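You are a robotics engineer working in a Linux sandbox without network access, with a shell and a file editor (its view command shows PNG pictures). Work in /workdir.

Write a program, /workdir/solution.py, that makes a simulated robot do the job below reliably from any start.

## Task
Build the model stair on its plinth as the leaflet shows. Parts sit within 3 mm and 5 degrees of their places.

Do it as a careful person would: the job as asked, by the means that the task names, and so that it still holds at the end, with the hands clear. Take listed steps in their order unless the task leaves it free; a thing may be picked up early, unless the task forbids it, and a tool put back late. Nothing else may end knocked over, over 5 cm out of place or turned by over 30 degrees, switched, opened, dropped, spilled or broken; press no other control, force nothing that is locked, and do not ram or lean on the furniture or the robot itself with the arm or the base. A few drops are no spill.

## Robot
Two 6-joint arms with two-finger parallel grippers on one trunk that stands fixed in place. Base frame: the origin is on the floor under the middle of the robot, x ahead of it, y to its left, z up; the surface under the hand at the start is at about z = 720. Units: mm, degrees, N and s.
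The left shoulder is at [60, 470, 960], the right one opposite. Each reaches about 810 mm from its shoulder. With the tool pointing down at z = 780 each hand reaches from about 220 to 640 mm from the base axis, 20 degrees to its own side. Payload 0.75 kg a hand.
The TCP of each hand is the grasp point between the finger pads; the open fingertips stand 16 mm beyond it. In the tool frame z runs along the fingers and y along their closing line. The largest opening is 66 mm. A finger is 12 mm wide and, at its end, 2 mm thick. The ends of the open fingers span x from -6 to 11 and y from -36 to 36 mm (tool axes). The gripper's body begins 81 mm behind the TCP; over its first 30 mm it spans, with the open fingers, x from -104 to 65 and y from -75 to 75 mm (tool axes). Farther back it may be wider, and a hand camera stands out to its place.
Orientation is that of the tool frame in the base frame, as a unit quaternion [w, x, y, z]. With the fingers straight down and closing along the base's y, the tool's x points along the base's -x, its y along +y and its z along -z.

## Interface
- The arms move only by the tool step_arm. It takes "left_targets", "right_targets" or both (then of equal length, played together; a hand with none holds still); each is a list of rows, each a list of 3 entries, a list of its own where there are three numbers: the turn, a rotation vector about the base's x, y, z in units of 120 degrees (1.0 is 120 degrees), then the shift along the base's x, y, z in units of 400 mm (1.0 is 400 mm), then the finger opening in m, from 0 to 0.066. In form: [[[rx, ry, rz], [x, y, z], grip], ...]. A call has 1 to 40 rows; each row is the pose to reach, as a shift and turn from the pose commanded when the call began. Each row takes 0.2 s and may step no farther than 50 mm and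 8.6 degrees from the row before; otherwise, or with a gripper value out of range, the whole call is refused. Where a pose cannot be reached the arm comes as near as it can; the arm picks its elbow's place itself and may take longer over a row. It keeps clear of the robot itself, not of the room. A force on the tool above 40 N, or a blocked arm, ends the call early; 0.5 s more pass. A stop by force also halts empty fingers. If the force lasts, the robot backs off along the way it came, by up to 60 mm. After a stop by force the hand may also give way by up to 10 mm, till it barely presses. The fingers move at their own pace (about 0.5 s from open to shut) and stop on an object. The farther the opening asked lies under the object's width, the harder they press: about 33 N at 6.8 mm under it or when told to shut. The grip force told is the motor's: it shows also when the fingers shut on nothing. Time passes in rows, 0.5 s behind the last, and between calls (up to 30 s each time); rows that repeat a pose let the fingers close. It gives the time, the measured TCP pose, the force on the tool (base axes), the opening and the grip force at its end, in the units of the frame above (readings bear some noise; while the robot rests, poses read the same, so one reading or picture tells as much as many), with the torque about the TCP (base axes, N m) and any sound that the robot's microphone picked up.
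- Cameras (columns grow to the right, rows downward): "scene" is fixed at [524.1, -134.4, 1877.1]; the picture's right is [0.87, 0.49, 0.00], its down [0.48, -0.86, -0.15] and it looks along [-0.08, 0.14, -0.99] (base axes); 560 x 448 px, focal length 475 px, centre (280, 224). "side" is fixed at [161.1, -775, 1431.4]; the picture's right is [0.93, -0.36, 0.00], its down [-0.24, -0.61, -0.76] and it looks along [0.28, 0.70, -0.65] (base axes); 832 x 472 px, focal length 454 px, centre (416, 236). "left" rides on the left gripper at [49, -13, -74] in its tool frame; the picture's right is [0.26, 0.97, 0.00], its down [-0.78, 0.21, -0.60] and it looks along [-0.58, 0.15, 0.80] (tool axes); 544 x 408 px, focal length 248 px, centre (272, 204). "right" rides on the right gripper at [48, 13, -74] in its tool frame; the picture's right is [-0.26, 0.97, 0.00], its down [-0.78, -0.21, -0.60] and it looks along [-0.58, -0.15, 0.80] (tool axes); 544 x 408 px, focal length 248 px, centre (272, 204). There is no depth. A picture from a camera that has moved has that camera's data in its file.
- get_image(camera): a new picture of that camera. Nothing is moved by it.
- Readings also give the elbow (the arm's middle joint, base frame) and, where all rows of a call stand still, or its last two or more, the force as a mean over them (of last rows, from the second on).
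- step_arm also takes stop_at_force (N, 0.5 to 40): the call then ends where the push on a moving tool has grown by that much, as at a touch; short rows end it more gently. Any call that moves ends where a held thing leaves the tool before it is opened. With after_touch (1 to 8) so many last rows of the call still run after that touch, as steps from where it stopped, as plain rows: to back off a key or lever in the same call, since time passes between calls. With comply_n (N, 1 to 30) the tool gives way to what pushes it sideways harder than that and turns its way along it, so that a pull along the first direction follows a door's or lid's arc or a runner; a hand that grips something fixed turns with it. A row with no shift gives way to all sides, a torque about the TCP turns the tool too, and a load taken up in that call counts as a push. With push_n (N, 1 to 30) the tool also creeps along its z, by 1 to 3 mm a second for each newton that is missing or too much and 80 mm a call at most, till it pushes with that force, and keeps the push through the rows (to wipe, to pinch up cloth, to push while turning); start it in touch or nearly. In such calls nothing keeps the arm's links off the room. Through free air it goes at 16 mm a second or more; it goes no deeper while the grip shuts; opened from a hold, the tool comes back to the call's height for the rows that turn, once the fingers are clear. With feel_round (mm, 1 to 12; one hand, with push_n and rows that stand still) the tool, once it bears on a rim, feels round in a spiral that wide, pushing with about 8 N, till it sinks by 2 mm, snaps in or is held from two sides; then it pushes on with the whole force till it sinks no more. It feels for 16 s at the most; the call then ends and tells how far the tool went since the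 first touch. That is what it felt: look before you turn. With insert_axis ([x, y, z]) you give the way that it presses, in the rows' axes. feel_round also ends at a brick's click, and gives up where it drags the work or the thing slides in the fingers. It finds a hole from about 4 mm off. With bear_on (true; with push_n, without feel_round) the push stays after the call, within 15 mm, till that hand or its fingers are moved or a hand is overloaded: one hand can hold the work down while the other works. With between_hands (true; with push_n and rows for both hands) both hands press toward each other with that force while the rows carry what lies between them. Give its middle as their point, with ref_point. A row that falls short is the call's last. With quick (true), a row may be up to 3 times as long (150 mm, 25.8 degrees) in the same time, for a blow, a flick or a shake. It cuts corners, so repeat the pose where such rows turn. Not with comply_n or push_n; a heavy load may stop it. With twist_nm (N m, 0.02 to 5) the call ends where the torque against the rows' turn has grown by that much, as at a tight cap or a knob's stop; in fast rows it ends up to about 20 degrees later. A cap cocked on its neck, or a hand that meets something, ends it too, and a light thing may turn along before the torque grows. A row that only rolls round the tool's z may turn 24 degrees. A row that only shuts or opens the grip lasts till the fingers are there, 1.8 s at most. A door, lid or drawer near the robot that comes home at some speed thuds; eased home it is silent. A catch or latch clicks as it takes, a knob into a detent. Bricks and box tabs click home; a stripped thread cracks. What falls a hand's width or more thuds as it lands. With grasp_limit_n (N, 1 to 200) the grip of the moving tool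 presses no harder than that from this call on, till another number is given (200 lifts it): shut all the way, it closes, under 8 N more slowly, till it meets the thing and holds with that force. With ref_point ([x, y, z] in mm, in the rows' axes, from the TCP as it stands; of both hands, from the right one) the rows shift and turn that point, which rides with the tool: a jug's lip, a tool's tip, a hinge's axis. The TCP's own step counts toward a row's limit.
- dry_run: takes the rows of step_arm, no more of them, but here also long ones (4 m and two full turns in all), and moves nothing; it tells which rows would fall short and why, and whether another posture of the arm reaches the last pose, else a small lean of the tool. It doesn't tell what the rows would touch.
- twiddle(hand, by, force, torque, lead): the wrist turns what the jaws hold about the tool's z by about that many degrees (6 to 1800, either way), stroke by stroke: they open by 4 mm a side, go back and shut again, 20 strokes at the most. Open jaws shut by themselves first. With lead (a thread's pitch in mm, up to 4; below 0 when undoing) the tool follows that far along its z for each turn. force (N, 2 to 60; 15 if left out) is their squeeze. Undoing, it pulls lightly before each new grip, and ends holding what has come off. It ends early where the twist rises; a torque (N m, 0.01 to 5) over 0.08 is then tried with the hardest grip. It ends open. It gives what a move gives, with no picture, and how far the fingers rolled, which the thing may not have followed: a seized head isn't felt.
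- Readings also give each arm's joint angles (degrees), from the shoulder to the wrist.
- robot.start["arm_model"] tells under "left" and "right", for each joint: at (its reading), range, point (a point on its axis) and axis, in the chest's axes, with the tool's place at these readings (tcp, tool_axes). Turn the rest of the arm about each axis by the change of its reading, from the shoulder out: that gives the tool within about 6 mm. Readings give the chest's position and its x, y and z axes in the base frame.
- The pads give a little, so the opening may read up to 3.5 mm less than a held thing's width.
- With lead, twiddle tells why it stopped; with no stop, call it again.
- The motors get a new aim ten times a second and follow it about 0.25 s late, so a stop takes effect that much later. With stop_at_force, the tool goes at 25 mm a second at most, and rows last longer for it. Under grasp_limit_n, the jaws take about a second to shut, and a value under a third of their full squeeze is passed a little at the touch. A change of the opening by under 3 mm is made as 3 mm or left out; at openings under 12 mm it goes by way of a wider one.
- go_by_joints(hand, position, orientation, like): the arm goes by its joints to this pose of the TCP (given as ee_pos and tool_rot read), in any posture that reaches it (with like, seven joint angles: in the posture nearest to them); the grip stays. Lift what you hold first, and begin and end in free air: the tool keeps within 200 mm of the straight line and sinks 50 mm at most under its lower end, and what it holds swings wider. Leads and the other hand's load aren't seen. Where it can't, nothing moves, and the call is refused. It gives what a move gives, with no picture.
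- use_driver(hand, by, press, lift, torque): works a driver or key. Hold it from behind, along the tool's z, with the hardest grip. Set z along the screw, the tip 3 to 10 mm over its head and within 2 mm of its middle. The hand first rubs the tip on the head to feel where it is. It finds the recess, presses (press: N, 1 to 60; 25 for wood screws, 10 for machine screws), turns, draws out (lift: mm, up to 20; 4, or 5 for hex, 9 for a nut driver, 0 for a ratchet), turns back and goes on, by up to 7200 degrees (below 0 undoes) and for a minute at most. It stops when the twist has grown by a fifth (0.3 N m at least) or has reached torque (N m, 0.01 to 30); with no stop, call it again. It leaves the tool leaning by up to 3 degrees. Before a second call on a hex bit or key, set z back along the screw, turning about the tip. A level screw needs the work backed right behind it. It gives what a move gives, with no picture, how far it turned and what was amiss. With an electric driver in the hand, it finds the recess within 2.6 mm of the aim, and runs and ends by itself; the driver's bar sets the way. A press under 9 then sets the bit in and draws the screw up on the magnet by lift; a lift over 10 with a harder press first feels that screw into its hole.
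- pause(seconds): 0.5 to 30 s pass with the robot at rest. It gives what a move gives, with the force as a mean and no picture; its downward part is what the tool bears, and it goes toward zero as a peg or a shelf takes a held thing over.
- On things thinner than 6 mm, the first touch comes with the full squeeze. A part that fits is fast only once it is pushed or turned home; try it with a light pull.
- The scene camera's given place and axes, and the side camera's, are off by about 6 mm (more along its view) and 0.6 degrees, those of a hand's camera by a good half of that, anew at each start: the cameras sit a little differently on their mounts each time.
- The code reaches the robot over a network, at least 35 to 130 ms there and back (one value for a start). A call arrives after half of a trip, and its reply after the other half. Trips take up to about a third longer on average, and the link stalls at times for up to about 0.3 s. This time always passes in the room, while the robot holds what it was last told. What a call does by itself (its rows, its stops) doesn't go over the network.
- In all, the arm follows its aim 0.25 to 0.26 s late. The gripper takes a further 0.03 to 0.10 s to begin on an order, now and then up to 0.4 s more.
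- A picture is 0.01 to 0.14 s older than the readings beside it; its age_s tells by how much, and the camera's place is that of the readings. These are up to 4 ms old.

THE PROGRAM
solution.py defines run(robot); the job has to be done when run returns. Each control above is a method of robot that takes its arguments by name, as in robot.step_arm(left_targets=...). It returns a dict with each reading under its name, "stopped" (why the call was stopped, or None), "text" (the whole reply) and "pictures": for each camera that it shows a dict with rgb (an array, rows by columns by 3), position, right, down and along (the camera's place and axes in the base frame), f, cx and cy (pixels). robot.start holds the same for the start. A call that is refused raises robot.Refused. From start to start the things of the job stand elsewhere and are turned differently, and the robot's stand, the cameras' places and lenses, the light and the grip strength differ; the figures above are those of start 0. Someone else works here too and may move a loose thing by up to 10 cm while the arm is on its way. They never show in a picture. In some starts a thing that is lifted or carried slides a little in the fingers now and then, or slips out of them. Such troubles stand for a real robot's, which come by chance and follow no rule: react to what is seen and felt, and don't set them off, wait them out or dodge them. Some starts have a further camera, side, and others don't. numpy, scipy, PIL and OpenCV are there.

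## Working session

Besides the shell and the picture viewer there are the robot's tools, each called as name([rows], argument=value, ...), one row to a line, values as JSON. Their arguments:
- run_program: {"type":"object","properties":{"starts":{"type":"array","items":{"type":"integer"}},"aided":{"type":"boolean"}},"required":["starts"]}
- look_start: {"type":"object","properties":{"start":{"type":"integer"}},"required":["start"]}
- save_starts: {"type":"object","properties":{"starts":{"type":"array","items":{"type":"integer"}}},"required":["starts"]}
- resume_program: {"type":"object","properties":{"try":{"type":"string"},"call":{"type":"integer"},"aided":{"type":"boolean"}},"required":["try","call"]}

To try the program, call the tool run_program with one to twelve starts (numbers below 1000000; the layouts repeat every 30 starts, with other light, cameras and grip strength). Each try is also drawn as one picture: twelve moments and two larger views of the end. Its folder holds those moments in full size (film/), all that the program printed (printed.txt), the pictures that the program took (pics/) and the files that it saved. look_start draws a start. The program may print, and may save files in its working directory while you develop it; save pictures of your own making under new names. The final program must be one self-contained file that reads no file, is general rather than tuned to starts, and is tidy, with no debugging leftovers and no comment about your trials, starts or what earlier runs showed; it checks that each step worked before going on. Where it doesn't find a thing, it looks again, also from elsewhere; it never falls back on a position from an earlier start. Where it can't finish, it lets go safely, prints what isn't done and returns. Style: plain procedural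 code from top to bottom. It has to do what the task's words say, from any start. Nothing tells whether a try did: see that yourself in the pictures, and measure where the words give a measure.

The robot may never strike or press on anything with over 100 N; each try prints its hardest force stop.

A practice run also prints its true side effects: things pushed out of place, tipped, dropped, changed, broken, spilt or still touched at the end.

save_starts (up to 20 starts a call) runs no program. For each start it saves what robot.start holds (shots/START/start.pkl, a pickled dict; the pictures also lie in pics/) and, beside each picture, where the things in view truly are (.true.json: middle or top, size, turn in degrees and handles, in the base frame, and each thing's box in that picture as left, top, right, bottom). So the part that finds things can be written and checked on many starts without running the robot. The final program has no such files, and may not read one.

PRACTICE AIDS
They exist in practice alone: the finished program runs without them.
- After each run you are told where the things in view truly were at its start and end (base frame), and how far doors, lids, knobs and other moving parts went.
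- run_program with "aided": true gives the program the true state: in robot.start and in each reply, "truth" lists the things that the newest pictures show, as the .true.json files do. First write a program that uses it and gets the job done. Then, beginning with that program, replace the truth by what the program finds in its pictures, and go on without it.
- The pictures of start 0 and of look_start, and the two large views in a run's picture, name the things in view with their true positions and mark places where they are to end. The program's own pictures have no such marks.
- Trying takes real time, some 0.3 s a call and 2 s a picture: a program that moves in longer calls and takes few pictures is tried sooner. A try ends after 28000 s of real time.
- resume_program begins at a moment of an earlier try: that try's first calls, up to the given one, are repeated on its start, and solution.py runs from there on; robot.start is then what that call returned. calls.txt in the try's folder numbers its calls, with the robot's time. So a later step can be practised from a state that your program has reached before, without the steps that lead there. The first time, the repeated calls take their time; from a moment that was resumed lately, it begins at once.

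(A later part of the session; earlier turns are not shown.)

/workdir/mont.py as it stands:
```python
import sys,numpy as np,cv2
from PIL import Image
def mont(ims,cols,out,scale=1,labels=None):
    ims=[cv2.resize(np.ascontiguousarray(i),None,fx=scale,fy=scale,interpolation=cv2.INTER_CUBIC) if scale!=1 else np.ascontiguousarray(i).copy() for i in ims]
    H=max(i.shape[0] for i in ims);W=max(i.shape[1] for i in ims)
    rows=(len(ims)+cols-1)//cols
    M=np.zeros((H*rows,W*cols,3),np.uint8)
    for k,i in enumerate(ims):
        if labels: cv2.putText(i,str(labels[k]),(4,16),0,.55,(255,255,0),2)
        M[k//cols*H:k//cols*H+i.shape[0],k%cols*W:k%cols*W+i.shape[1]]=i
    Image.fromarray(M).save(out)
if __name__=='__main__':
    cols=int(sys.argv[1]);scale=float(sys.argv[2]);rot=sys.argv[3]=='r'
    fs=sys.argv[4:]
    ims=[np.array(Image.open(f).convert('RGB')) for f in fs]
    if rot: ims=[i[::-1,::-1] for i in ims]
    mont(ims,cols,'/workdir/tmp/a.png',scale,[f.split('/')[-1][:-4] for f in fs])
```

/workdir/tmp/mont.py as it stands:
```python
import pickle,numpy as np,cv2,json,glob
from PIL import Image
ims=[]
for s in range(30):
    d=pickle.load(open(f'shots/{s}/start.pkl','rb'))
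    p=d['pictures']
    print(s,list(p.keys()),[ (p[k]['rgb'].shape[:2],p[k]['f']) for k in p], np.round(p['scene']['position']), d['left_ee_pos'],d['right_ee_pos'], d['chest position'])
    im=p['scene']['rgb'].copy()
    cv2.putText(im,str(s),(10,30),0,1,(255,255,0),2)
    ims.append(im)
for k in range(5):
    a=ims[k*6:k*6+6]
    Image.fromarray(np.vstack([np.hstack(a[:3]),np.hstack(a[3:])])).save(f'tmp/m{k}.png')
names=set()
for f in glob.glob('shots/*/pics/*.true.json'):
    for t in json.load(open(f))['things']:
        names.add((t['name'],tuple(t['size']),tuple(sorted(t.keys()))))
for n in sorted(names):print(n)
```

View /workdir/tmp/b.png

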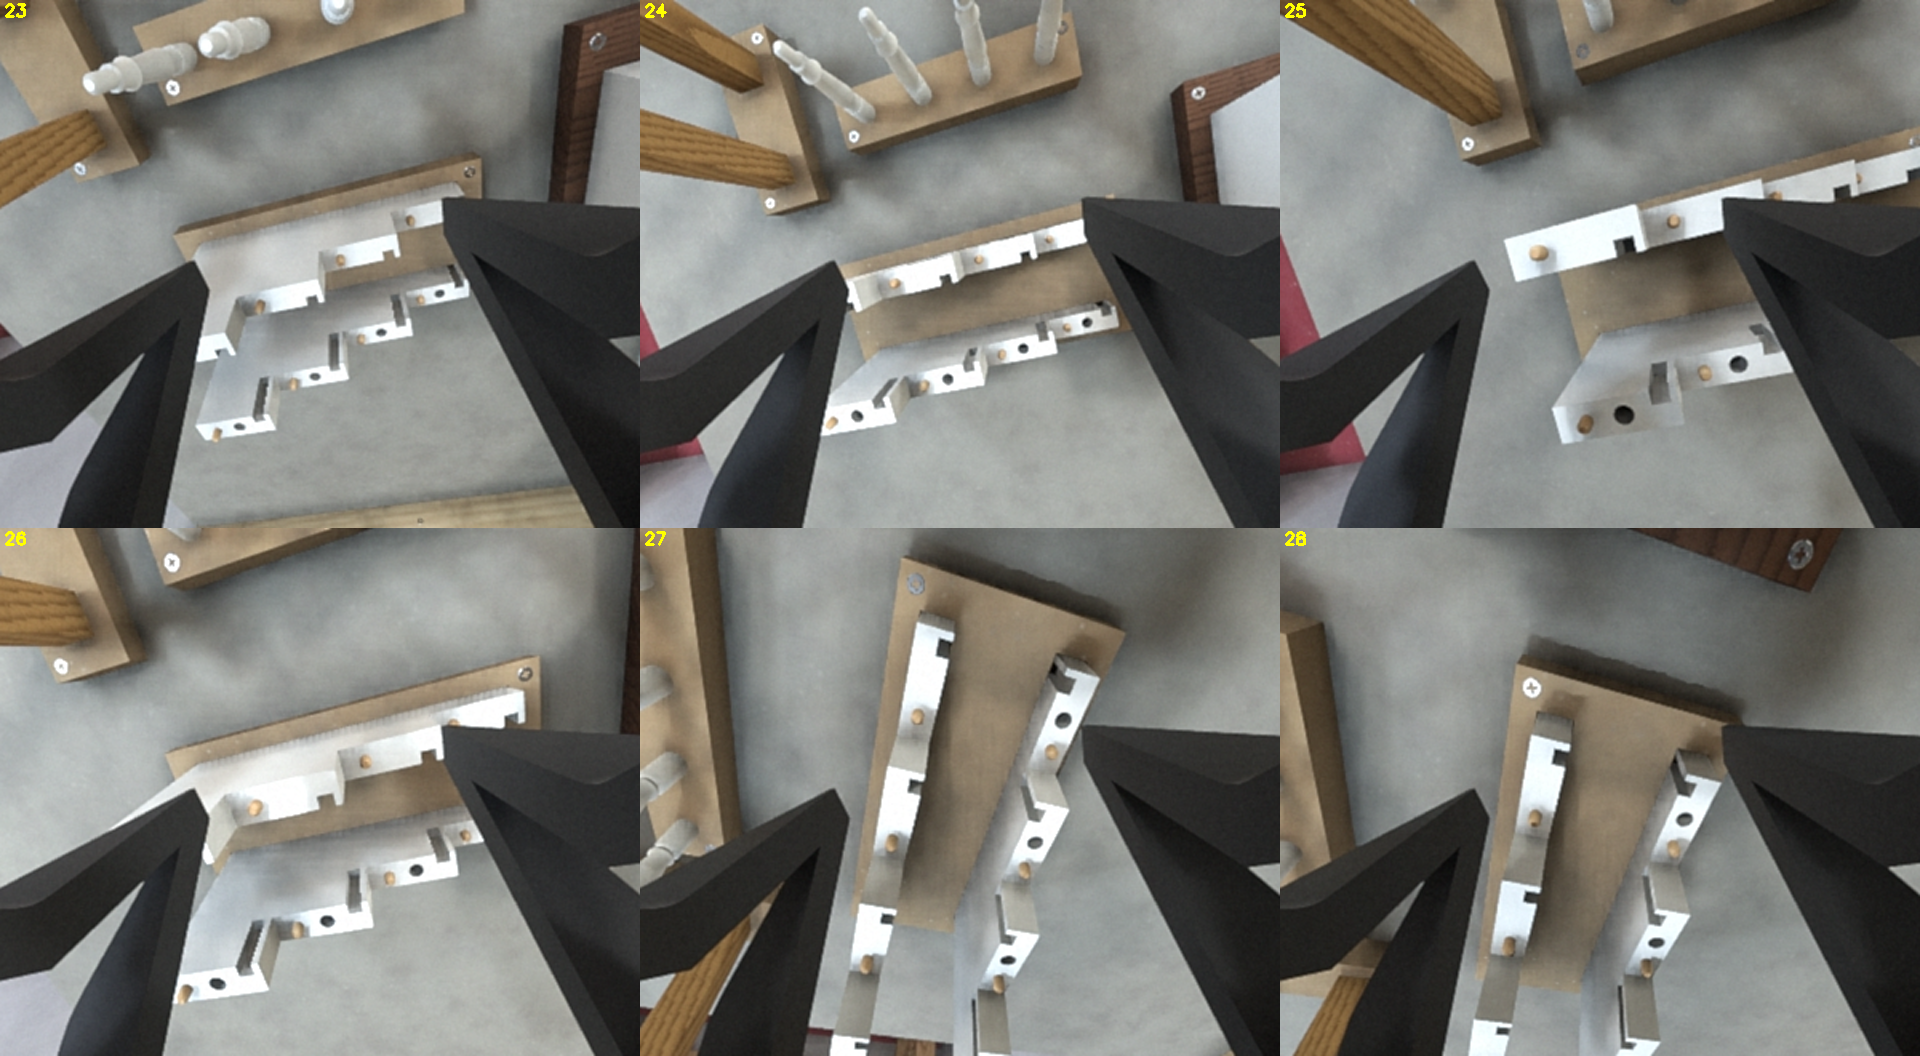

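View /workdir/tmp/a.png

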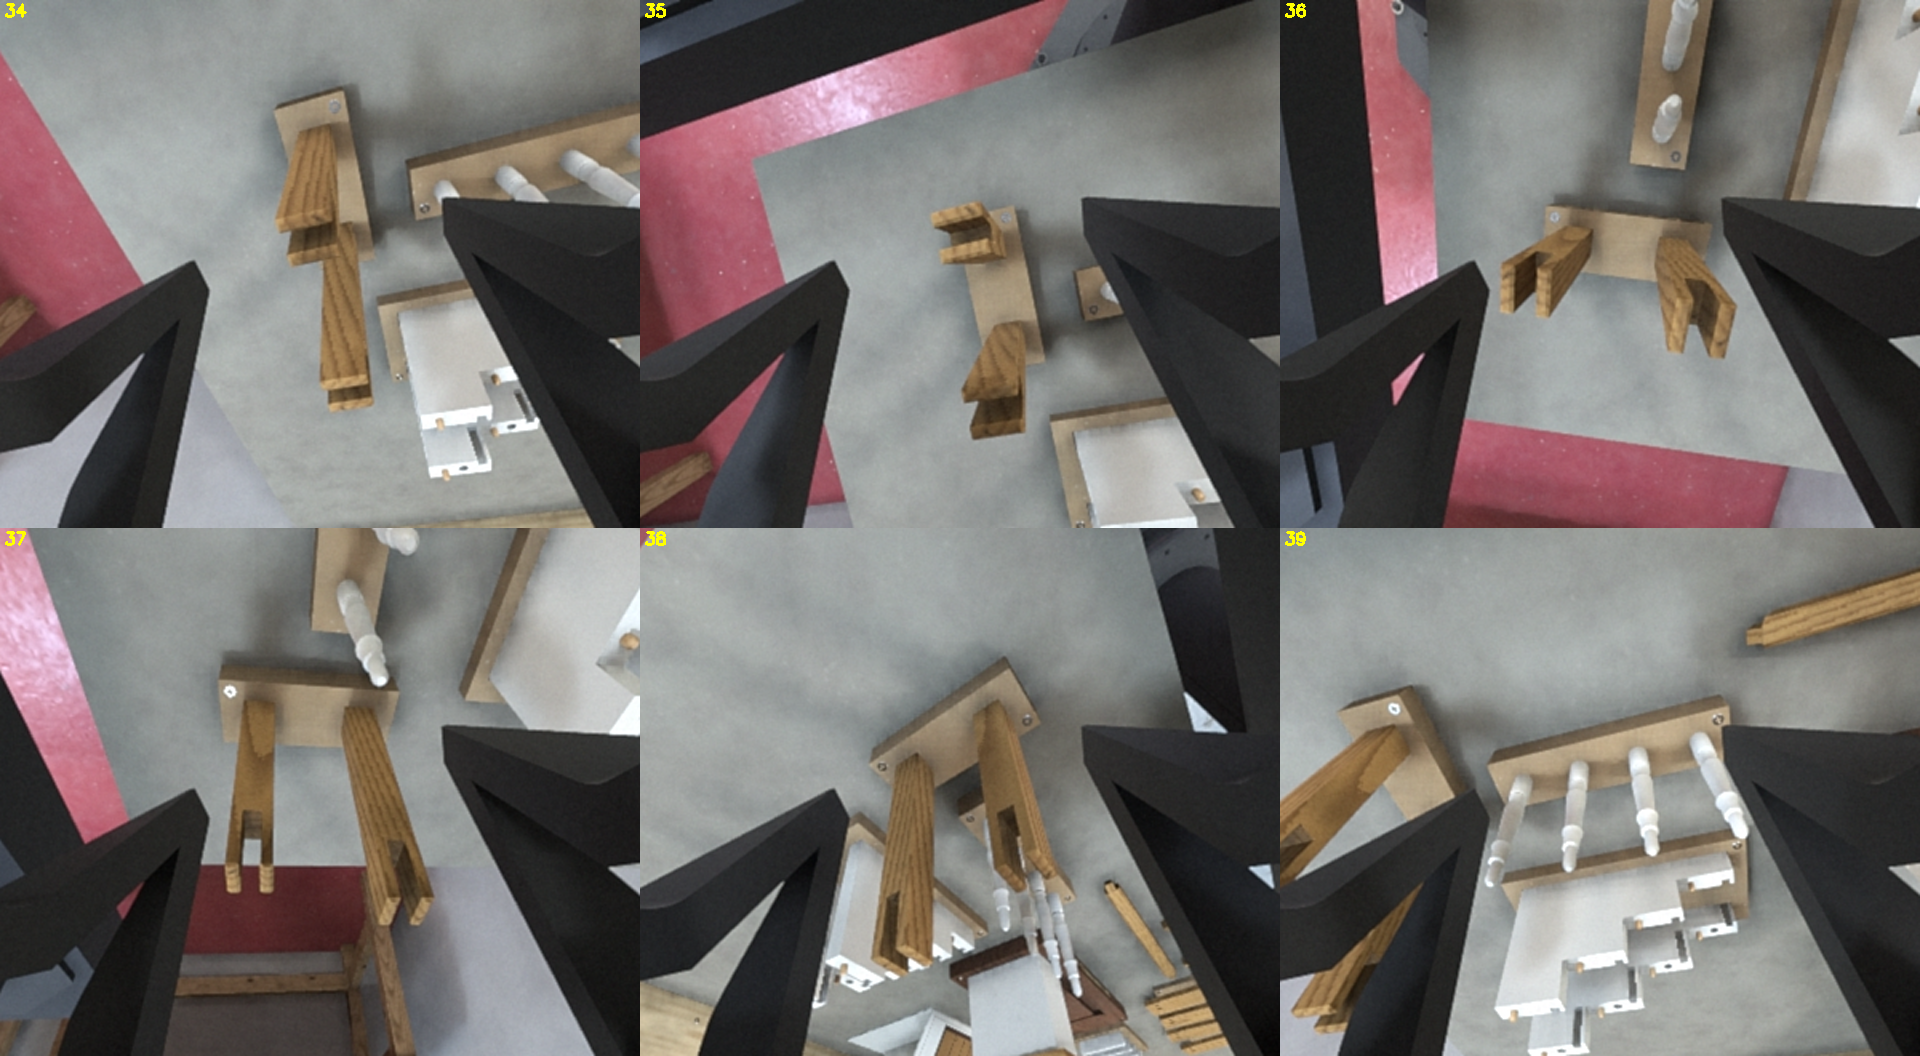

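```bash
cd /workdir; cat > tmp/tri.py <<'E'
import pickle,sys,numpy as np
from scipy.optimize import least_squares
from scipy.spatial.transform import Rotation as Rot
L=pickle.load(open('runs/005_start6/log.pkl','rb'));O=np.array([-50,50,0.])
def cam(i):
    c=L[i][2]['pictures'][L[i][1]]; return np.array(c['position'])-O, Rot.from_matrix(np.array([c['right'],c['down'],c['along']]).T).as_matrix()
obs=[]
def A(i,k,**pts): # plinth montage
    for n,(u,v) in pts.items(): obs.append((i,n,((u-624*(k%3))/1.3+30,(v-429*(k//3))/1.3)))
def B(i,k,y0,**pts):
    for n,(u,v) in pts.items(): obs.append((i,n,((u-640*(k%3))/1.6+70,(v-(528 if y0==0 else 496)*(k//3))/1.6+y0)))
A(16,0,pNL=(556,236),pFL=(405,410),sNL=(526,246),sFL=(397,403),m1=(368,380),m3=(396,371),gFFL=(349,373))
A(17,1,pFL=(1238,299),sNL=(1063,41),sFL=(1211,298),gNNL=(979,171),gNFL=(1001,196),wN=(763,366),wF=(853,420))
A(18,2,pNR=(1400,326),sNL=(1781,29),sNR=(1415,327),gNNL=(1706,128),gNFL=(1719,149),gFFL=(1787,255),m1=(1818,246),m3=(1827,215),wN=(1478,302),wFF=(1570,372))
A(19,3,pFL=(624,490),pNR=(229,786),sNR=(238,786),sFL=(596,510),gNNL=(337,520),gNFL=(366,529),gFFL=(513,582),m1=(531,559),m3=(523,519),wN=(267,747),wFF=(380,776))
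A(20,4,pNL=(1136,578),sNL=(1125,592),gNNL=(1075,626),wN=(857,685),wFF=(893,786),lNL=(793,731),rkNR=(1190,587),rkFR=(1195,706),rkS=(1212,698),tS=(1068,501),h1=(1114,509),h2=(1132,502))
A(21,5,pNR=(1511,524),sNR=(1527,534),wN=(1629,498),wNR=(1547,546),lNL=(1610,605),lNR=(1476,674),lFR=(1613,795),spS=(1382,513))
A(22,6,pNR=(239,1021),sNR=(250,1018),wN=(288,955),wFF=(453,1014),lNL=(202,1188))
A(31,7,pNR=(893,940),sNR=(908,952),wN=(1002,951),wNR=(922,974),lNL=(1051,992),lNR=(892,1026),lFR=(956,1215),lFL=(1059,1203),spS=(759,882),stS=(854,1044),stNL=(863,1029),lm=(1029,1186))
A(32,8,pNR=(1581,940),sNR=(1588,961),pFR=(1507,1116),wNR=(1586,990),lNR=(1595,1047),lFR=(1493,1231),stS=(1470,994),stNL=(1485,985),lm=(1578,1239))
B(23,0,0,sNR=(597,41),pNR=(567,27),stS=(469,172),stNL=(481,162),stNR=(175,236),spS2=(173,88),poS2=(80,169),d1=(409,220),d2=(340,260),d3=(259,308),b1=(439,293),b2=(381,332),b3=(315,376),b4=(239,426),e4=(217,437))
B(24,1,0,sNR=(1199,93),pNR=(1186,85),spS2=(854,136),spS=(1063,29),poS=(757,38),poS2=(770,203),b1=(1087,322),b2=(1023,348),b3=(948,379),b4=(857,415),d2=(978,259),d3=(894,284),d1=(1049,240))
B(25,2,0,poS2=(1468,144),spS2=(1582,51),b4=(1624,414),b3=(1738,364),d3=(1673,221),d4=(1537,253),tNR=(1504,239),tNL=(1639,205),e4=(1584,427))
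B(26,3,0,poS2=(61,666),spS2=(171,562),stS=(525,674),stNL=(539,657),stNR=(167,751),d2=(365,762),d3=(254,808),b2=(416,870),b3=(327,921),b4=(217,983))
B(27,4,0,stS=(916,583),stNL=(902,559),stFL=(1125,634),b1=(1063,720),b2=(1035,842),b3=(1008,960),d1=(917,718),d2=(891,845),d3=(867,967))
B(28,5,0,stS=(1531,687),stNL=(1518,662),b1=(1684,819),b2=(1656,942),d1=(1534,820),d2=(1508,947),sFR=(1800,553))
B(34,0,0,poS=(335,105),spS2=(425,208),b4=(463,467),tNR=(421,417),tNL=(489,406),stNR=(379,305),P1=(277,222),P2=(334,212),Q1=(320,380),Q2=(366,375),poNR=(275,106),poNL=(345,90))
B(35,1,0,poS=(1005,217),spS2=(1093,309),stNR=(1051,423),P1=(931,214),P2=(980,202),Q1=(962,393),Q2=(1018,387),poNL=(1014,206),poFL=(1045,360))
B(36,2,0,poS=(1554,217),spS2=(1675,156),poNL=(1545,206),poFL=(1709,224),P1=(1501,311),P2=(1502,263),Q1=(1668,351),Q2=(1668,304))
B(37,3,0,poS=(230,691),poNL=(219,680),poFL=(398,691),stNR=(467,700))
B(38,4,0,poS=(1027,720),poS2=(882,767))
B(39,5,0,poS=(1394,708),spS=(1718,719),stS=(1737,844),tNR=(1496,1005),tNL=(1560,993),sp1=(1741,831),sp2=(1651,849),sp3=(1569,865),sp4=(1493,882))
B(24,1,0,sp4=(779,46),sp3=(865,12))
B(23,0,0,sp4=(92,83),sp3=(210,45))
B(6,0,20,rkS2=(525,219),rkNR=(166,80),rkNL=(549,209))
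B(7,1,20,rkS2=(1147,239),rkS=(798,344),rkNR=(829,124),rkNL=(1166,228),rkFR=(781,353),rkFL=(1087,431),sFL=(661,33))
B(8,2,20,rkS2=(1596,43),rkNL=(1589,5),rkFL=(1847,175),rkNR=(1456,331),sNL=(1403,404),sFL=(1597,464))
B(10,4,20,tS=(839,799),sNL=(864,942),pNL=(892,902),h0=(942,664),h1=(893,855),h2=(925,862),t1=(920,604),t2=(1085,655),t3=(864,872),t4=(974,894))
B(11,5,20,tS=(1489,836),h0=(1604,673),h1=(1548,897),h2=(1582,905),t1=(1585,624),t2=(1718,661),t3=(1511,930),t4=(1638,954))
B(9,3,20,tS=(338,864),h0=(201,775),h1=(402,853),h2=(421,832),t3=(420,879))
names=sorted({o[1] for o in obs}); cams=sorted({o[0] for o in obs})
cnt={n:sum(o[1]==n for o in obs) for n in names}
obs=[o for o in obs if cnt[o[1]]>1]; names=[n for n in names if cnt[n]>1]
X0=[]
for n in names:
    M=np.zeros((3,3));b=np.zeros(3)
    for i,m,(u,v) in obs:
        if m==n:
            o,R=cam(i);r=R@[(u-272)/248.2,(v-204)/248.2,1];r/=np.linalg.norm(r);Q=np.eye(3)-np.outer(r,r);M+=Q;b+=Q@o
    X0.append(np.linalg.solve(M,b))
C={i:cam(i) for i in cams}
def res(x):
    P=dict(zip(names,x[:len(names)*3].reshape(-1,3)));D=dict(zip(cams,x[len(names)*3:].reshape(-1,6)));r=[]
    RR={i:Rot.from_rotvec(D[i][3:]/57.3).as_matrix()@C[i][1] for i in cams}
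    for i,n,(u,v) in obs:
        q=RR[i].T@(P[n]-C[i][0]-D[i][:3]);r+=[q[0]/q[2]*248.2+272-u,q[1]/q[2]*248.2+204-v]
    for i in cams: r+=list(D[i][:3]/8)+list(D[i][3:]/3)
    r+=[(P[f'b{k}'][0]-575)*3 for k in (1,2,3,4)]+[(P[f'd{k}'][0]-515)*3 for k in (1,2,3,4) if f'd{k}' in P]+[(P['tNR'][1]+348)*3,(P['tNR'][0]-508)*3,(P['sp4'][2]-848)*2,(P['P1'][2]-882)*2,(P['P1'][0]-347)*2,(P['h0'][2]-736)*3,(P['h1'][2]-736)*3,(P['t2'][2]-736)*3]
    pl=[n for n in names if n[0] in 'psgm' and n[1] in 'NF13']
    r+=[(P[n][2]-P['sNL'][2])*2 for n in pl]+[(P['sNL'][0]-P['sNR'][0])*3,(P['sNL'][1]-P['sFL'][1])*3]
    return np.array(r)
s=least_squares(res,np.r_[np.ravel(X0),np.zeros(len(cams)*6)],loss='soft_l1')
for n,p in zip(names,s.x[:len(names)*3].reshape(-1,3)):print(n,cnt[n],p.round(1),end=' | ')
print()
for i,d in zip(cams,s.x[len(names)*3:].reshape(-1,6)):print(i,d.round(1))
r=res(s.x)[:2*len(obs)].reshape(-1,2);print(np.sqrt((r**2).mean()),[(o[0],o[1],q.round(1)) for o,q in zip(obs,r) if np.abs(q).max()>2])
pickle.dump({i:(C[i][0]+d[:3],Rot.from_rotvec(d[3:]/57.3).as_matrix()@C[i][1]) for i,d in zip(cams,s.x[len(names)*3:].reshape(-1,6))},open('tmp/cams5.pkl','wb'))
E
python3 tmp/tri.py
```

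```text
P1 3 [ 347.  -387.7  881.9] | P2 3 [ 347.7 -368.4  883.2] | Q1 3 [ 411.2 -389.   895.6] | Q2 3 [ 408.7 -369.8  901. ] | b1 4 [ 575.  -191.9  754.5] | b2 5 [ 575.  -236.2  783.9] | b3 5 [ 575.  -280.5  813.7] | b4 5 [ 574.9 -324.6  843.2] | d1 4 [ 515.  -205.5  758.1] | d2 5 [ 514.9 -249.6  788.3] | d3 5 [ 515.  -293.7  818.9] | e4 2 [ 575.2 -338.1  847.8] | gFFL 3 [556.4 134.2 741.1] | gNFL 3 [478.  134.  741.1] | gNNL 4 [465.4 133.9 741.3] | h0 3 [311.8 173.3 736. ] | h1 4 [394.2 174.3 736. ] | h2 4 [393.7 187.5 736.7] | lFR 3 [566.6 -98.7 863.5] | lNL 4 [456.4 -41.8 860.2] | lNR 3 [455.2 -97.7 863.3] | lm 2 [551.6 -57.3 863.9] | m1 3 [557.7 146.7 741.4] | m3 3 [543.6 158.5 741.1] | pFL 3 [574.4 179.9 741.3] | pNL 3 [444.3 183.1 740.2] | pNR 8 [ 444.1 -107.9  740.8] | poFL 3 [ 445.2 -356.9  737.1] | poNL 4 [ 332.2 -356.6  743. ] | poS 7 [ 338.4 -363.9  741.1] | poS2 5 [ 439.5 -394.3  738.2] | rkFL 2 [520.7 374.5 787.6] | rkFR 2 [576.3 239.1 725.8] | rkNL 3 [462.2 373.3 771.4] | rkNR 4 [463.1 230.5 733.3] | rkS 2 [565.2 250.  731.3] | rkS2 3 [466.7 368.6 771.7] | sFL 5 [568.6 172.  741.2] | sNL 6 [452.2 172.8 741.2] | sNR 8 [452.2 -99.9 741.5] | sp3 3 [ 406.4 -264.3  847.5] | sp4 3 [ 406.1 -303.3  847.9] | spS 4 [ 395.9 -171.   744.5] | spS2 7 [ 415.  -317.3  741.7] | stNL 6 [ 497.7 -155.4  731.4] | stNR 5 [ 495.6 -361.5  731.9] | stS 7 [ 504.4 -162.4  734.5] | t1 2 [298.1 163.4 735.1] | t2 2 [297.2 210.8 736. ] | t3 3 [410.  164.3 735.1] | t4 2 [409.2 213.6 735. ] | tNL 3 [ 509.  -304.   843.6] | tNR 3 [ 508.1 -348.   845.5] | tS 4 [379.9 147.6 726.1] | wFF 4 [565.2 -40.9 739.6] | wN 7 [468.5 -40.9 738.2] | wNR 3 [466.  -94.1 746.5] | 
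6 [-2.5 -0.7 25.2 -2.6  0.1 -1. ]
7 [ -0.   59.8  -3.3 -22.4   1.7   8.2]
8 [ -9.5 -17.8  -2.1  -2.   -1.6   3.9]
9 [-0.5 -3.5  5.7 -0.5 -0.3  2.1]
10 [-0.8 -3.7  2.1 -1.1 -1.   1.8]
11 [ 0.1 -5.4  5.3 -2.1 -1.4  1.8]
16 [ 6.8 -1.9  8.1 -3.5  3.1  3.9]
17 [ 1.  -0.7  1.5 -2.9  2.5  2.5]
18 [ 1.3  3.6  0.4 -4.3  2.2  2.4]
19 [ -4.8   5.9 -10.6  -5.8   0.4   2.3]
20 [ -2.6 -10.7   4.7  -1.6   0.6   1.6]
21 [-0.2 -0.1  5.9 -2.6  1.6  0.9]
22 [-1.  10.8 -4.  -5.4 -0.7  2.8]
23 [ 4.1  0.5  4.7 -0.4 -0.6 -0.1]
24 [ 4.1  3.6  1.  -1.6 -1.1 -0.6]
25 [ 4.7  2.  -0.1 -1.4 -0.6 -0.2]
26 [ 3.3  1.3  2.2 -1.  -0.8 -0.1]
27 [ 3.3  1.9  3.3 -0.9 -0.7 -0.6]
28 [ 2.7  2.4  3.4 -1.  -0.8 -0.4]
31 [ 0.3  1.4  2.3 -0.6 -2.1  0.2]
32 [-3.7  8.1  2.5 -1.4 -2.9 -1. ]
34 [ 2.1  0.6  2.1 -0.9 -1.3  0.5]
35 [-0.4 -0.1 -4.3 -1.2 -1.8  0.2]
36 [-2.2  0.2  1.6 -2.  -1.   0.5]
37 [ 1.9  0.   2.2 -0.6 -0.8  1. ]
38 [-0.2 -0.8  0.8 -0.2  0.1 -0.6]
39 [ 4.4  2.1  8.3 -0.3 -1.1 -0.1]
7.659031966541717 [(17, 'wN', array([-10.4,  -1.2])), (18, 'm1', array([-3.5, -0.6])), (20, 'gNNL', array([-0.2, -2.8])), (20, 'rkFR', array([0.2, 4.3])), (21, 'sNR', array([ 0.9, -3.1])), (31, 'lNR', array([-0. ,  2.8])), (31, 'stNL', array([-2.5,  1.8])), (23, 'pNR', array([7.8, 0.2])), (23, 'stNL', array([-0.9, -2.8])), (24, 'pNR', array([-2., -1.])), (35, 'Q2', array([-1.7, -2.6])), (7, 'sFL', array([ -1. , 158.9])), (10, 'pNL', array([-0.7, 20.1]))]
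```

```bash
cd /workdir; mkdir -p src; cat > src/a_geom.py <<'E'
import cv2
import numpy as np
from scipy.spatial.transform import Rotation

# ---------------------------------------------------------------- rigid frames (mm, degrees)

EX, EY, EZ = np.eye(3)


def turn(vector):
    return Rotation.from_rotvec(np.radians(vector)).as_matrix()


def turn_of(R):
    return np.degrees(Rotation.from_matrix(R[:3, :3]).as_rotvec())


def frame(p=(0, 0, 0), R=None):
    T = np.eye(4)
    T[:3, 3] = p
    if R is not None:
        T[:3, :3] = R
    return T


def inverse(T):
    return frame(-T[:3, :3].T @ T[:3, 3], T[:3, :3].T)


def carry(T, points):
    return np.asarray(points, float) @ T[:3, :3].T + T[:3, 3]


def motion(x, pivot):
    """The rigid motion that turns by x[3:] about pivot and shifts by x[:3]."""
    R = turn(x[3:])
    return frame(pivot + x[:3] - R @ pivot, R)


def gap(A, B, pivot=None):
    """The shift and turn, about pivot (B's origin if left out), that take frame B to frame A."""
    pivot = B[:3, 3] if pivot is None else pivot
    M = A @ inverse(B)
    return np.r_[carry(M, pivot) - pivot, turn_of(M)]


def unit(v):
    return v / (np.linalg.norm(v, axis=-1, keepdims=True) + 1e-12)


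def size(v):
    return float(np.linalg.norm(v))


# ---------------------------------------------------------------- solid shapes and their edges

BENCH, WHITE, OAK, WALNUT, BOARD, HOLE, BLACK, PAPER = range(8)
FACES = 10


def hull(corners, stuff):
    """A convex piece from its corners: its bounding planes and its edges."""
    from scipy.spatial import ConvexHull
    corners = np.array(corners, float)
    h = ConvexHull(corners)
    planes = h.equations[np.unique(np.round(h.equations, 4) + 0.0, axis=0, return_index=True)[1]]
    on = np.abs(corners @ planes[:, :3].T + planes[:, 3]) < 0.02
    edges = [(corners[i], corners[j]) for i in range(len(corners)) for j in range(i) if (on[i] & on[j]).sum() > 1]
    return dict(planes=planes, edges=edges, stuff=stuff, corners=corners)


def blocks(boxes, stuff, cuts=()):
    """Convex pieces that fill boxes (x0, x1, y0, y1, z0, z1) less the boxes in cuts."""
    boxes = [np.reshape(b, (3, 2)).astype(float) for b in boxes]
    for cut in cuts:
        cut, kept = np.reshape(cut, (3, 2)), []
        for b in boxes:
            if (np.minimum(b[:, 1], cut[:, 1]) - np.maximum(b[:, 0], cut[:, 0]) < 1e-6).any():
                kept.append(b)
                continue
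            for axis in (2, 1, 0):
                for side, sign in ((0, 1), (1, -1)):
                    if sign * (cut[axis, side] - b[axis, side]) > 1e-6:
                        kept.append(b.copy())
                        kept[-1][axis, 1 - side] = b[axis, side] = cut[axis, side]
        boxes = kept
    return [hull([(x, y, z) for x in b[0] for y in b[1] for z in b[2]], stuff) for b in boxes]


def shape(pieces, lathes=(), holes=(), step=2.5):
    """A part's shape. Lathes are (x, y, [(z, radius), ...], stuff), holes (x, y, z, radius), both upright."""
    edges = [e for piece in pieces for e in piece['edges']]
    pieces, rounds = list(pieces), []
    for x, y, profile, stuff in lathes:
        for (z0, r0), (z1, r1) in zip(profile, profile[1:]):
            ring = [(np.cos(a), np.sin(a)) for a in np.arange(8) * np.pi / 4]
            if z1 - z0 > 0.2:
                pieces.append(hull([(x + 0.96 * r * c, y + 0.96 * r * s, z) for z, r in ((z0, r0), (z1, r1))
                                    for c, s in ring], stuff))
                n = max(1, round(np.hypot(z1 - z0, r1 - r0) / step))
                rounds += [(x, y, z0 + (z1 - z0) * t, r0 + (r1 - r0) * t, (r1 - r0) / (z1 - z0), stuff)
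                           for t in (np.arange(n) + 0.5) / n]
    count = max(len(p['planes']) for p in pieces)
    planes = np.array([np.vstack([p['planes']] + [p['planes'][:1]] * (count - len(p['planes']))) for p in pieces])
    corners = np.vstack([p['corners'] for p in pieces])
    made = dict(planes=planes, stuff=np.array([p['stuff'] for p in pieces]), low=corners.min(0), high=corners.max(0),
                rounds=np.reshape(rounds, (-1, 6)), corners=corners)
    points, tangents = [np.zeros((0, 3))], [np.zeros((0, 3))]
    for a, b in edges:
        n = max(1, round(size(b - a) / step))
        points.append(a + np.outer((np.arange(n) + 0.5) / n, b - a))
        tangents.append(np.tile(unit(b - a), (n, 1)))
    points, tangents = np.vstack(points), np.vstack(tangents)
    u = unit(np.cross(tangents, [0.31, 0.57, 0.76]))
    v = np.cross(tangents, u)
    filled = sum((depth_in(made, points + 0.1 * (u * np.cos(a) + v * np.sin(a))) > 0).astype(int)
                 for a in np.arange(16) * np.pi / 8 + 0.1)
    keep = np.flatnonzero((filled > 0) & (filled < 16) & (filled != 8))
    keep = keep[np.unique(np.round(points[keep] / 1.2 + 0.13), axis=0, return_index=True)[1]]
    rims = [(x + r * np.cos(a), y + r * np.sin(a), z, -np.sin(a), np.cos(a), 0)
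            for x, y, z, r in holes for a in np.arange(12) * np.pi / 6]
    rims = np.reshape(rims, (-1, 6))
    made.update(points=np.vstack([points[keep], rims[:, :3]]), tangents=np.vstack([tangents[keep], rims[:, 3:]]),
                rim=np.arange(len(keep) + len(rims)) >= len(keep))
    return made


def depth_in(form, points):
    """How deep each point (in the shape's frame) lies inside the shape; negative outside."""
    planes = form['planes']
    outside = (points @ planes[..., :3].reshape(-1, 3).T).reshape(len(points), *planes.shape[:2]) + planes[..., 3]
    return -outside.max(2).min(1)


def cast(bodies, origin, rays):
    """Where rays from origin first meet a body: the multiple of each ray, the stuff and the face's normal."""
    reach, stuff, normal = np.full(len(rays), 1e6), np.full(len(rays), BENCH), np.tile(EZ, (len(rays), 1))
    for form, T in bodies:
        o, d = carry(inverse(T), origin), rays @ T[:3, :3] + 1e-9
        a, b = (form['low'] - o) / d, (form['high'] - o) / d
        near = np.flatnonzero(np.maximum(np.minimum(a, b).max(1), 0) < np.minimum(np.maximum(a, b).min(1), reach))
        if not len(near):
            continue
        planes = form['planes']
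        slope = (d[near] @ planes[..., :3].reshape(-1, 3).T).reshape(len(near), *planes.shape[:2])
        t = -(planes[..., :3] @ o + planes[..., 3]) / slope
        entries = np.where(slope < 0, t, -1e9)
        enter = entries.max(2)
        enter[(enter > np.where(slope > 0, t, 1e9).min(2)) | (enter < 0)] = 1e7
        piece, rows = enter.argmin(1), np.arange(len(near))
        first = enter[rows, piece] < reach[near]
        rows, piece, near = rows[first], piece[first], near[first]
        reach[near], stuff[near] = enter[rows, piece], form['stuff'][piece]
        normal[near] = planes[piece, entries[rows, piece].argmax(1), :3] @ T[:3, :3].T
    return reach, stuff, normal
E
cat > src/c_see.py <<'E'
# ---------------------------------------------------------------- matching shapes to pictures

# Brightness and redness (red less blue) of each stuff's upturned face.
TONES = np.array([(125, 3), (215, 0), (125, 90), (72, 42), (130, 50), (35, 12), (35, 0), (200, 0)], float)
REDNESS_WEIGHT = 1.3


def view_of(picture, camera):
    """A picture made ready for matching; camera is its believed frame."""
    rgb = picture['rgb'].astype(np.float32)
    tones = np.dstack([rgb.mean(2), REDNESS_WEIGHT * (rgb[..., 0] - rgb[..., 2])])
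    return dict(rgb=picture['rgb'], tones=cv2.GaussianBlur(tones, (0, 0), 0.6), T=camera, f=picture['f'],
                centre=np.array([picture['cx'], picture['cy']]) - 0.5, extent=np.array(rgb.shape[1::-1]))


def project(view, points):
    q = (points - view['T'][:3, 3]) @ view['T'][:3, :3]
    depth = np.maximum(q[..., 2], 1e-3)
    return q[..., :2] / depth[..., None] * view['f'] + view['centre'], depth


def rays_of(view, pixels):
    flat = (np.asarray(pixels, float) - view['centre']) / view['f']
    return np.concatenate([flat, np.ones(flat.shape[:-1] + (1,))], -1) @ view['T'][:3, :3].T


def outline(form, T, eye):
    """Points and tangents on a body's edges and, as seen from eye, on the outlines of its round pieces."""
    x, y, z, r, slope, stuff = form['rounds'].T
    o = carry(inverse(T), eye)
    cosine = (r + slope * (o[2] - z)) / (np.hypot(o[0] - x, o[1] - y) + 1e-9)
    points, tangents = [form['points']], [form['tangents']]
    inner, side = [np.where(form['rim'], HOLE, -1)], [np.cross(EZ, form['tangents'])]
    for sign in (1, -1):
        angle = np.arctan2(o[1] - y, o[0] - x) + sign * np.arccos(np.clip(cosine, -1, 1))
        c, s, seen = np.cos(angle), np.sin(angle), np.abs(cosine) < 0.97
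        points.append(np.c_[x + r * c, y + r * s, z][seen])
        tangents.append(unit(np.c_[slope * c, slope * s, np.ones(len(c))])[seen])
        inner.append(stuff[seen].astype(int))
        side.append(unit(np.c_[-c, -s, slope])[seen])
    R = T[:3, :3].T
    return carry(T, np.vstack(points)), np.vstack(tangents) @ R, np.concatenate(inner), np.vstack(side) @ R


def sight(view, wanted, others, screens=(), spacing=4.0, limit=1400):
    """The edges of the wanted bodies that the view should show, each with the change of tone expected across it.

    Others may hide them; screens are bodies known only roughly, near which nothing is taken."""
    eye = view['T'][:3, 3]
    parts = [outline(form, T, eye) for form, T in wanted]
    points, tangents, inner, side = (np.concatenate([p[k] for p in parts]) for k in range(4))
    owner = np.concatenate([np.full(len(p[0]), k) for k, p in enumerate(parts)])
    pixels, depth = project(view, points)
    along = project(view, points + 0.5 * tangents)[0] - pixels
    length = np.linalg.norm(along, axis=1) * 2
    keep = (depth > 25) & (pixels > 5).all(1) & (pixels < view['extent'] - 6).all(1) & (length * depth > 0.25 * view['f'])
    keep &= (np.arange(len(points)) * 0.618034) % 1 < length * 2.5 / spacing
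    keep = np.flatnonzero(keep)
    bodies = list(wanted) + list(others)
    keep = keep[cast(bodies, eye, points[keep] - eye)[0] > 1 - 0.35 / depth[keep]]
    for offset in ((0, 0), (5, 0), (-5, 0), (0, 5), (0, -5)) if screens else ():
        keep = keep[cast(screens, eye, rays_of(view, pixels[keep] + offset))[0] > depth[keep] + 12]
    if len(keep) > limit:
        keep = keep[np.linspace(0, len(keep) - 1, limit).astype(int)]
    points, tangents, inner, side, owner, pixels = (a[keep] for a in (points, tangents, inner, side, owner, pixels))
    across = unit(along[keep])[:, ::-1] * [-1, 1]
    inward = np.sign(((project(view, points + 0.3 * side)[0] - pixels) * across).sum(1))
    sides = []
    for sign in (-1, 1):
        reach, stuff, normal = cast(bodies, eye, rays_of(view, pixels + sign * 1.3 * across))
        own = (inner >= 0) & (inward == sign)
        stuff[own], normal[own] = inner[own], EX
        sides.append((stuff, normal, TONES[stuff] * (0.68 + 0.32 * np.maximum(normal[:, 2:], -0.5))))
    (stuff_a, normal_a, tone_a), (stuff_b, normal_b, tone_b) = sides
    change = (tone_b - tone_a) * [1, REDNESS_WEIGHT]
    level = (tone_a[:, 0] + tone_b[:, 0]) / 2
    sure = (np.linalg.norm(change, axis=1) > 0.3 * level)
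    change[~sure & (np.abs(change[:, 1]) < 12)] = (1, 0)
    keep = (stuff_a != stuff_b) | ((normal_a * normal_b).sum(1) < 0.9)
    return dict(view=view, points=points[keep], tangents=tangents[keep], owner=owner[keep], sure=sure[keep],
                change=unit(change[keep]), stuffs=np.c_[stuff_a, stuff_b][keep])


def strength_of(edges, steps, level):
    """How well changes of tone (edge by place by tone) agree with those expected: 0 to 1."""
    agree = (steps * edges['change'][:, None]).sum(2) / (level + 25)
    agree = np.where(edges['sure'][:, None], np.maximum(agree, 0), np.abs(agree) * 0.8)
    return agree ** 2 / (agree ** 2 + 0.12 ** 2), agree


def cross_sections(edges, M, reach):
    """The picture sampled across each edge once moved by M: pixels, directions, offsets, match and contrast."""
    view, points = edges['view'], carry(M, edges['points'])
    pixels = project(view, points)[0]
    along = unit(project(view, points + 0.5 * edges['tangents'] @ M[:3, :3].T)[0] - pixels)
    across = along[:, ::-1] * [-1, 1]
    offsets = np.arange(-reach - 1, reach + 1.01, 0.5)
    tones = 0
    for slide in (-1.3, 0, 1.3):
        at = (pixels[:, None] + offsets[:, None] * across[:, None] + slide * along[:, None]).astype(np.float32)
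        tones = tones + cv2.remap(view['tones'], at, None, cv2.INTER_LINEAR, borderMode=cv2.BORDER_REPLICATE) / 3
    level = cv2.blur(tones[..., 0], (13, 1), borderType=cv2.BORDER_REPLICATE)[:, 2:-2]
    match, contrast = strength_of(edges, tones[:, 4:] - tones[:, :-4], level)
    return pixels, across, offsets[2:-2], match, contrast


def peaks_of(offsets, match, contrast):
    """The local maxima of each cross-section: their exact offsets and their match (0 elsewhere)."""
    before, here, after = contrast[:, :-2], contrast[:, 1:-1], contrast[:, 2:]
    peak = (here > before) & (here >= after)
    shift = np.where(peak, 0.25 * (before - after) / np.minimum(before - 2 * here + after, -1e-9), 0)
    return offsets[1:-1] + shift, np.where(peak, match[:, 1:-1], 0)


def slopes_of(view, points, across, pivot):
    """How far points move along across (pixels) for each mm of shift and each degree of turn about pivot."""
    R = view['T'][:3, :3]
    q = (points - view['T'][:3, 3]) @ R
    q[:, 2] = np.maximum(q[:, 2], 5)
    pull = np.c_[across, -(across * q[:, :2]).sum(1) / q[:, 2]] * (view['f'] / q[:, 2:]) @ R.T
    return np.c_[pull, np.radians(np.cross(points - pivot, pull))]


def settle(sets, pivot, spread, start=None, widths=(3.0, 2.0, 1.3, 0.8), mean=None):
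    """The rigid motion of the edges in sets that fits their pictures best.

    spread is the covariance of that motion's shift and turn about pivot, beforehand, about mean.
    Gives the shift and turn, their covariance, and the match of each edge."""
    x = np.zeros(6) if start is None else np.array(start, float)
    mean = np.zeros(6) if mean is None else mean
    belief = np.linalg.inv(spread)
    sets = [edges for edges in sets if len(edges['points'])]
    total, matches = belief, [np.zeros(0)]
    for width in widths if sets else ():
        M, lines = motion(x, pivot), []
        for edges in sets:
            _, across, offsets, match, contrast = cross_sections(edges, M, np.ceil(2.5 * width + 1))
            slopes = slopes_of(edges['view'], carry(M, edges['points']), across, pivot + x[:3])
            lines.append((slopes, *peaks_of(offsets, match, contrast)))
        slopes, places, match = (np.concatenate([line[k] for line in lines]) for k in range(3))
        step = np.zeros(6)
        for _ in range(4):
            near = match * np.exp(-0.5 * ((places - (slopes @ step)[:, None]) / width) ** 2)
            weight = near.sum(1)
            aim = (near * places).sum(1) / (weight + 1e-9)
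            weight = weight / (weight + 0.3) / (2.5 * width) ** 2
            total = belief + slopes.T @ (slopes * weight[:, None])
            step = np.linalg.solve(total, slopes.T @ (weight * aim) - belief @ (x - mean))
        x = np.r_[x[:3] + step[:3], turn_of(turn(step[3:]) @ turn(x[3:]))]
        matches = [near.max(1)]
    return x, np.linalg.inv(total), matches[0]


def scan(edges, pivot, trials, blur=2.0, limit=350):
    """A rough match for each of the trial shifts and turns of the edges."""
    view = edges['view']
    pick = np.linspace(0, len(edges['points']) - 1, min(limit, len(edges['points']))).astype(int)
    few = {key: edges[key][pick] for key in ('points', 'tangents', 'sure', 'change')}
    soft = cv2.GaussianBlur(view['tones'], (0, 0), blur)
    field = np.dstack([cv2.Sobel(soft, -1, 1, 0), cv2.Sobel(soft, -1, 0, 1)]) * (0.2 * blur)
    field = (field / (soft[..., :1] + 25)).astype(np.float32)
    scores = []
    for chunk in np.array_split(trials, len(trials) // 400 + 1):
        R = turn(chunk[:, 3:]).transpose(0, 2, 1)
        points = (few['points'] - pivot) @ R + (pivot + chunk[:, None, :3])
        pixels = project(view, points)[0]
        along = unit(project(view, points + 0.5 * few['tangents'] @ R)[0] - pixels)
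        at = cv2.remap(field, np.clip(pixels, -9, 9999).astype(np.float32), None, cv2.INTER_LINEAR)
        steps = at[..., 2:] * along[..., :1] - at[..., :2] * along[..., 1:]
        scores.append(strength_of(few, steps.transpose(1, 0, 2), -24)[0].mean(0))
    return np.concatenate(scores)


def seek(sets, pivot, spread, trials, tries=4, blur=2.0):
    """settle from the best few of many trial motions."""
    sets = [edges for edges in sets if len(edges['points'])]
    if not sets:
        return np.zeros(6), spread, np.zeros(0)
    scores = sum(scan(edges, pivot, trials, blur) * len(edges['points']) for edges in sets)
    points, view = sets[0]['points'][::max(1, len(sets[0]['points']) // 12)], sets[0]['view']
    spots = project(view, (points - pivot) @ turn(trials[:, 3:]).transpose(0, 2, 1) + pivot + trials[:, None, :3])[0]
    results = []
    for _ in range(tries):
        best = scores.argmax()
        results.append(settle(sets, pivot, spread, trials[best], (4.0, 3.0, 2.0, 1.3, 0.8)))
        scores[np.linalg.norm(spots - spots[best], axis=2).mean(1) < 3 * blur] = -1
    return max(results, key=lambda r: r[2].sum() - 0.5 * r[0] @ np.linalg.solve(spread, r[0]))


def grid(*spans):
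    """Trial motions: every combination of six (half range, step) spans; 0 for one that stays fixed."""
    axes = [np.arange(-(s[0] // s[1]), s[0] // s[1] + 1) * s[1] if s else [0.0] for s in spans]
    return np.stack(np.meshgrid(*axes, indexing='ij'), -1).reshape(-1, 6)
E
cat > dev.py <<'E'
import sys,pickle,glob,time
sys.path.insert(0,'/workdir')
from mont import mont
for _f in sorted(glob.glob('/workdir/src/*.py')): exec(compile(open(_f).read(),_f,'exec'),globals())
def camT(c): 
    R=Rotation.from_matrix(np.array([c['right'],c['down'],c['along']]).T).as_matrix()
    return frame(c['position'],R)
def overlay(view,sets,scale=2,crop=None,M=None):
    im=cv2.resize(np.ascontiguousarray(view['rgb']),None,fx=scale,fy=scale,interpolation=cv2.INTER_CUBIC)
    for e in sets:
        if not len(e['points']): continue
        e=dict(e,view=view)
        px,across,off,match,con=cross_sections(e,np.eye(4) if M is None else M,3)
        pl,m=peaks_of(off,match,con); g=(m*np.exp(-.5*(pl/.8)**2)).max(1)
        for p,gg in zip(px,g):
            q=(p+.5)*scale-.5
            cv2.circle(im,(int(q[0]*16),int(q[1]*16)),14,(0,255,0) if gg>.3 else (255,0,255),-1,cv2.LINE_AA,4)
    if crop: im=im[int(crop[1]*scale):int(crop[3]*scale),int(crop[0]*scale):int(crop[2]*scale)]
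    return im
np.set_printoptions(precision=2,suppress=True,linewidth=170)
E
cat > geo.py <<'E'
from dev import *
G0=dict(px0=444,px1=576,py0=-108,py1=180,pz=741,gx=41,gw=7.5,gy1=134.5,gy0=-42,gz=735,cy0=121,cy1=128.5,my=152.5,mw=6.5,
 wx=48,wy0=-94,wy1=-42,wi=34,wd=-46,lx=57,ly0=-98,ly1=-42,lt=-45,ltx=34,lz=863,lz0=855,lmy=-57.5,
 s1=28.5,sl0=4,sl1=11,sld=6,bore=20,br=3.7,dw=33.5,dr=2.6,dh=7,
 srx0=496,srx1=594,sry0=-362,sry1=-156,srz=732,
 rrx0=462,rrx1=568,rry0=238,rry1=392,rrz=732,
 tbx0=322,tbx1=382,tby0=140,tby1=490,tbz=728,
 sbx0=390,sbx1=420,sby0=-324,sby1=-166,sbz=742,
 pbx0=332,pbx1=446,pby0=-402,pby1=-357,pbz=740,tallx=419,tallz=900,fw=5,fd=40,fd2=40,
 tt=-22.5,ttx=33.5,thy=-13,thx=41,thr=3.3,tsy=0,tsr=4.5)
def string(g,side):
    bx=[(-7,7,88-44*(k+1),88-44*k,0,g['s1']+30*k) for k in range(4)]
    x=(7-g['sld'],7) if side<0 else (-7,-7+g['sld'])
    cuts=[(*x,88-44*k-g['sl1'],88-44*k-g['sl0'],g['s1']+30*k-30,200) for k in range(4)]
    la=[(0,88-44*k-g['dw'],[(g['s1']+30*k,g['dr']),(g['s1']+30*k+g['dh']-2.5,g['dr']),(g['s1']+30*k+g['dh'],g['dr']-1)],OAK) for k in range(4)]
    ho=[(0,88-44*k-g['bore'],g['s1']+30*k,g['br']) for k in range(4)] if side>0 else []
    return shape(blocks(bx,WHITE,cuts),la,ho)
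def plinth(g):
    c=510
    cuts=[(c+s*g['gx']-g['gw'],c+s*g['gx']+g['gw'],g['gy0'],g['gy1'],g['gz'],800) for s in (-1,1)]+[(c-41,c+41,g['cy0'],g['cy1'],g['gz'],800),(551-g['mw'],551+g['mw'],g['my']-g['mw'],g['my']+g['mw'],725,800)]
    p=blocks([(g['px0'],g['px1'],g['py0'],g['py1'],720,g['pz'])],WALNUT,cuts)
    w=blocks([(c-g['wx'],c+g['wx'],g['wy0'],g['wy1'],g['pz'],g['lz0'])],WHITE,[(c-g['wi'],c+g['wi'],g['wd'],0,0,999)])
    l=blocks([(c-g['lx'],c+g['lx'],g['ly0'],g['ly1'],g['lz0'],g['lz'])],OAK,[(c-g['ltx'],c+g['ltx'],g['lt'],0,0,999),(551-g['mw'],551+g['mw'],g['lmy']-g['mw'],g['lmy']+g['mw'],0,999)])
    return shape(p+w+l)
def board(g,k): return shape(blocks([(g[k+'x0'],g[k+'x1'],g[k+'y0'],g[k+'y1'],720,g[k+'z'])],BOARD))
def post(g,top,fd): return shape(blocks([(-10,10,-10,10,g['pbz'],top)],OAK,[(-g['fw'],g['fw'],-20,20,top-fd,999)]))
def tread(g): return shape(blocks([(-57,57,g['tt'],26.5,-4,4),(-g['ttx'],g['ttx'],-26.5,g['tt'],-4,4)],OAK),holes=[(-g['thx'],g['thy'],4,g['thr']),(g['thx'],g['thy'],4,g['thr']),(g['thx'],g['tsy'],4,g['tsr'])])
BUILD=dict(plinth=plinth,plain=lambda g:string(g,-1),bored=lambda g:string(g,1),sr=lambda g:board(g,'sr'),rr=lambda g:board(g,'rr'),tb=lambda g:board(g,'tb'),sb=lambda g:board(g,'sb'),pb=lambda g:board(g,'pb'),
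  short=lambda g:post(g,882,g['fd']),tall=lambda g:post(g,g['tallz'],g['fd2']),tread=tread,riser=lambda g:shape(blocks([(-39.5,39.5,-3,3,-15,15)],WHITE)),
  spindle=lambda g:shape([],[(0,0,[(742,5.5),(760,5.5),(820,4.5),(838,3.5),(848,2.5)],WHITE)]))
def layout(g,treads):
    L=[(k,np.eye(4)) for k in ('plinth','sr','rr','tb','sb','pb')]+[('plain',frame((515,-260,726))),('bored',frame((575,-260,726))),('short',frame((357,-380,0))),('tall',frame((g['tallx'],-380,0)))]
    L+=[('riser',frame((515,258+38*k,739))) for k in range(4)]+[('spindle',frame((405,-185-40*k,0))) for k in range(4)]
    L+=[('tread',frame((x,y,732),turn([0,0,a+90]))) for x,y,a in treads]
    return L
E
cat > tmp/t.py <<'E'
import sys;sys.path.insert(0,'/workdir')
from geo import *
L=pickle.load(open('runs/005_start6/log.pkl','rb'));C=pickle.load(open('tmp/cams5.pkl','rb'))
t=time.time();S={k:f(G0) for k,f in BUILD.items()};print(time.time()-t)
B=[(S[k],T) for k,T in layout(G0,[(351,190,-87),(349,267,-92),(356,345,-93),(351,437,-82)])]
ims=[];idx=[7,11,19,20,22,26,32,37,39]
for i in idx:
    pic=L[i][2]['pictures'][L[i][1]]; T=frame((50,-50,0))@camT(pic)
    v=view_of(pic,T); t=time.time()
    e=sight(v,B,[]); t1=time.time()
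    piv=T[:3,3]+T[:3,2]*-60
    x,cov,m=seek([e],piv,np.diag([8,8,8,4,4,4.])**2,grid(0,0,0,(6,.7),(6,.7),(5,1)))
    v['T']=inverse(motion(x,piv))@T; t2=time.time()
    e=sight(v,B,[]);x2,cov,m=settle([e],piv,np.diag([8,8,8,4,4,4.])**2);v['T']=inverse(motion(x2,piv))@v['T']
    print(i,x,x2,len(m),m.mean().round(2),round(t1-t,2),round(t2-t1,2),round(time.time()-t2,2))
    ims.append(overlay(v,[e],1.5,(60,0,490,330)))
mont(ims,3,'tmp/a.png',1,idx)
E
python3 tmp/t.py
```

```text
0.2649261951446533
7 [ 3.23 -4.78 -9.8   3.78  1.43 -2.75] [ 0.06  0.41  0.19 -0.1   0.05 -0.07] 921 0.41 0.01 0.25 0.03
11 [ -6.16  -0.8  -10.47   2.93  -0.82  -4.09] [-0.53 -0.09 -0.19  0.04 -0.14  0.02] 896 0.31 0.01 0.24 0.03
19 [ 7.97 -1.12  0.39  3.51 -1.19 -2.53] [ 0.21  2.37 -4.75 -0.48 -0.1  -0.07] 906 0.31 0.03 0.22 0.04
20 [-1.67  5.63 -5.98  1.82 -2.3  -0.44] [-1.37 -3.44 -2.32  0.72  0.04 -0.35] 1228 0.23 0.03 0.29 0.05
22 [ 5.04 -5.5  -6.45  2.5  -0.45 -3.  ] [-0.06  0.17 -0.17 -0.05 -0.03 -0.  ] 878 0.35 0.03 0.24 0.04
26 [ 0.02 -7.38 -3.91  1.9   1.1   0.57] [-0.04 -0.21 -0.07  0.02 -0.01  0.01] 1127 0.31 0.02 0.27 0.04
32 [ 3.19 -9.36 -2.04  1.52  1.96  0.56] [ 0.3   0.13  0.25 -0.06  0.07 -0.  ] 1324 0.3 0.03 0.28 0.05
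37 [ 0.64 -4.27 -1.84  1.27  1.52 -0.43] [-0.17 -0.31  0.31  0.08  0.03  0.09] 796 0.29 0.02 0.24 0.03
39 [-2.41 -2.91 -4.66  0.73  1.07 -0.18] [ 0.18 -0.21  0.22  0.03  0.04  0.01] 1344 0.28 0.03 0.31 0.05
```

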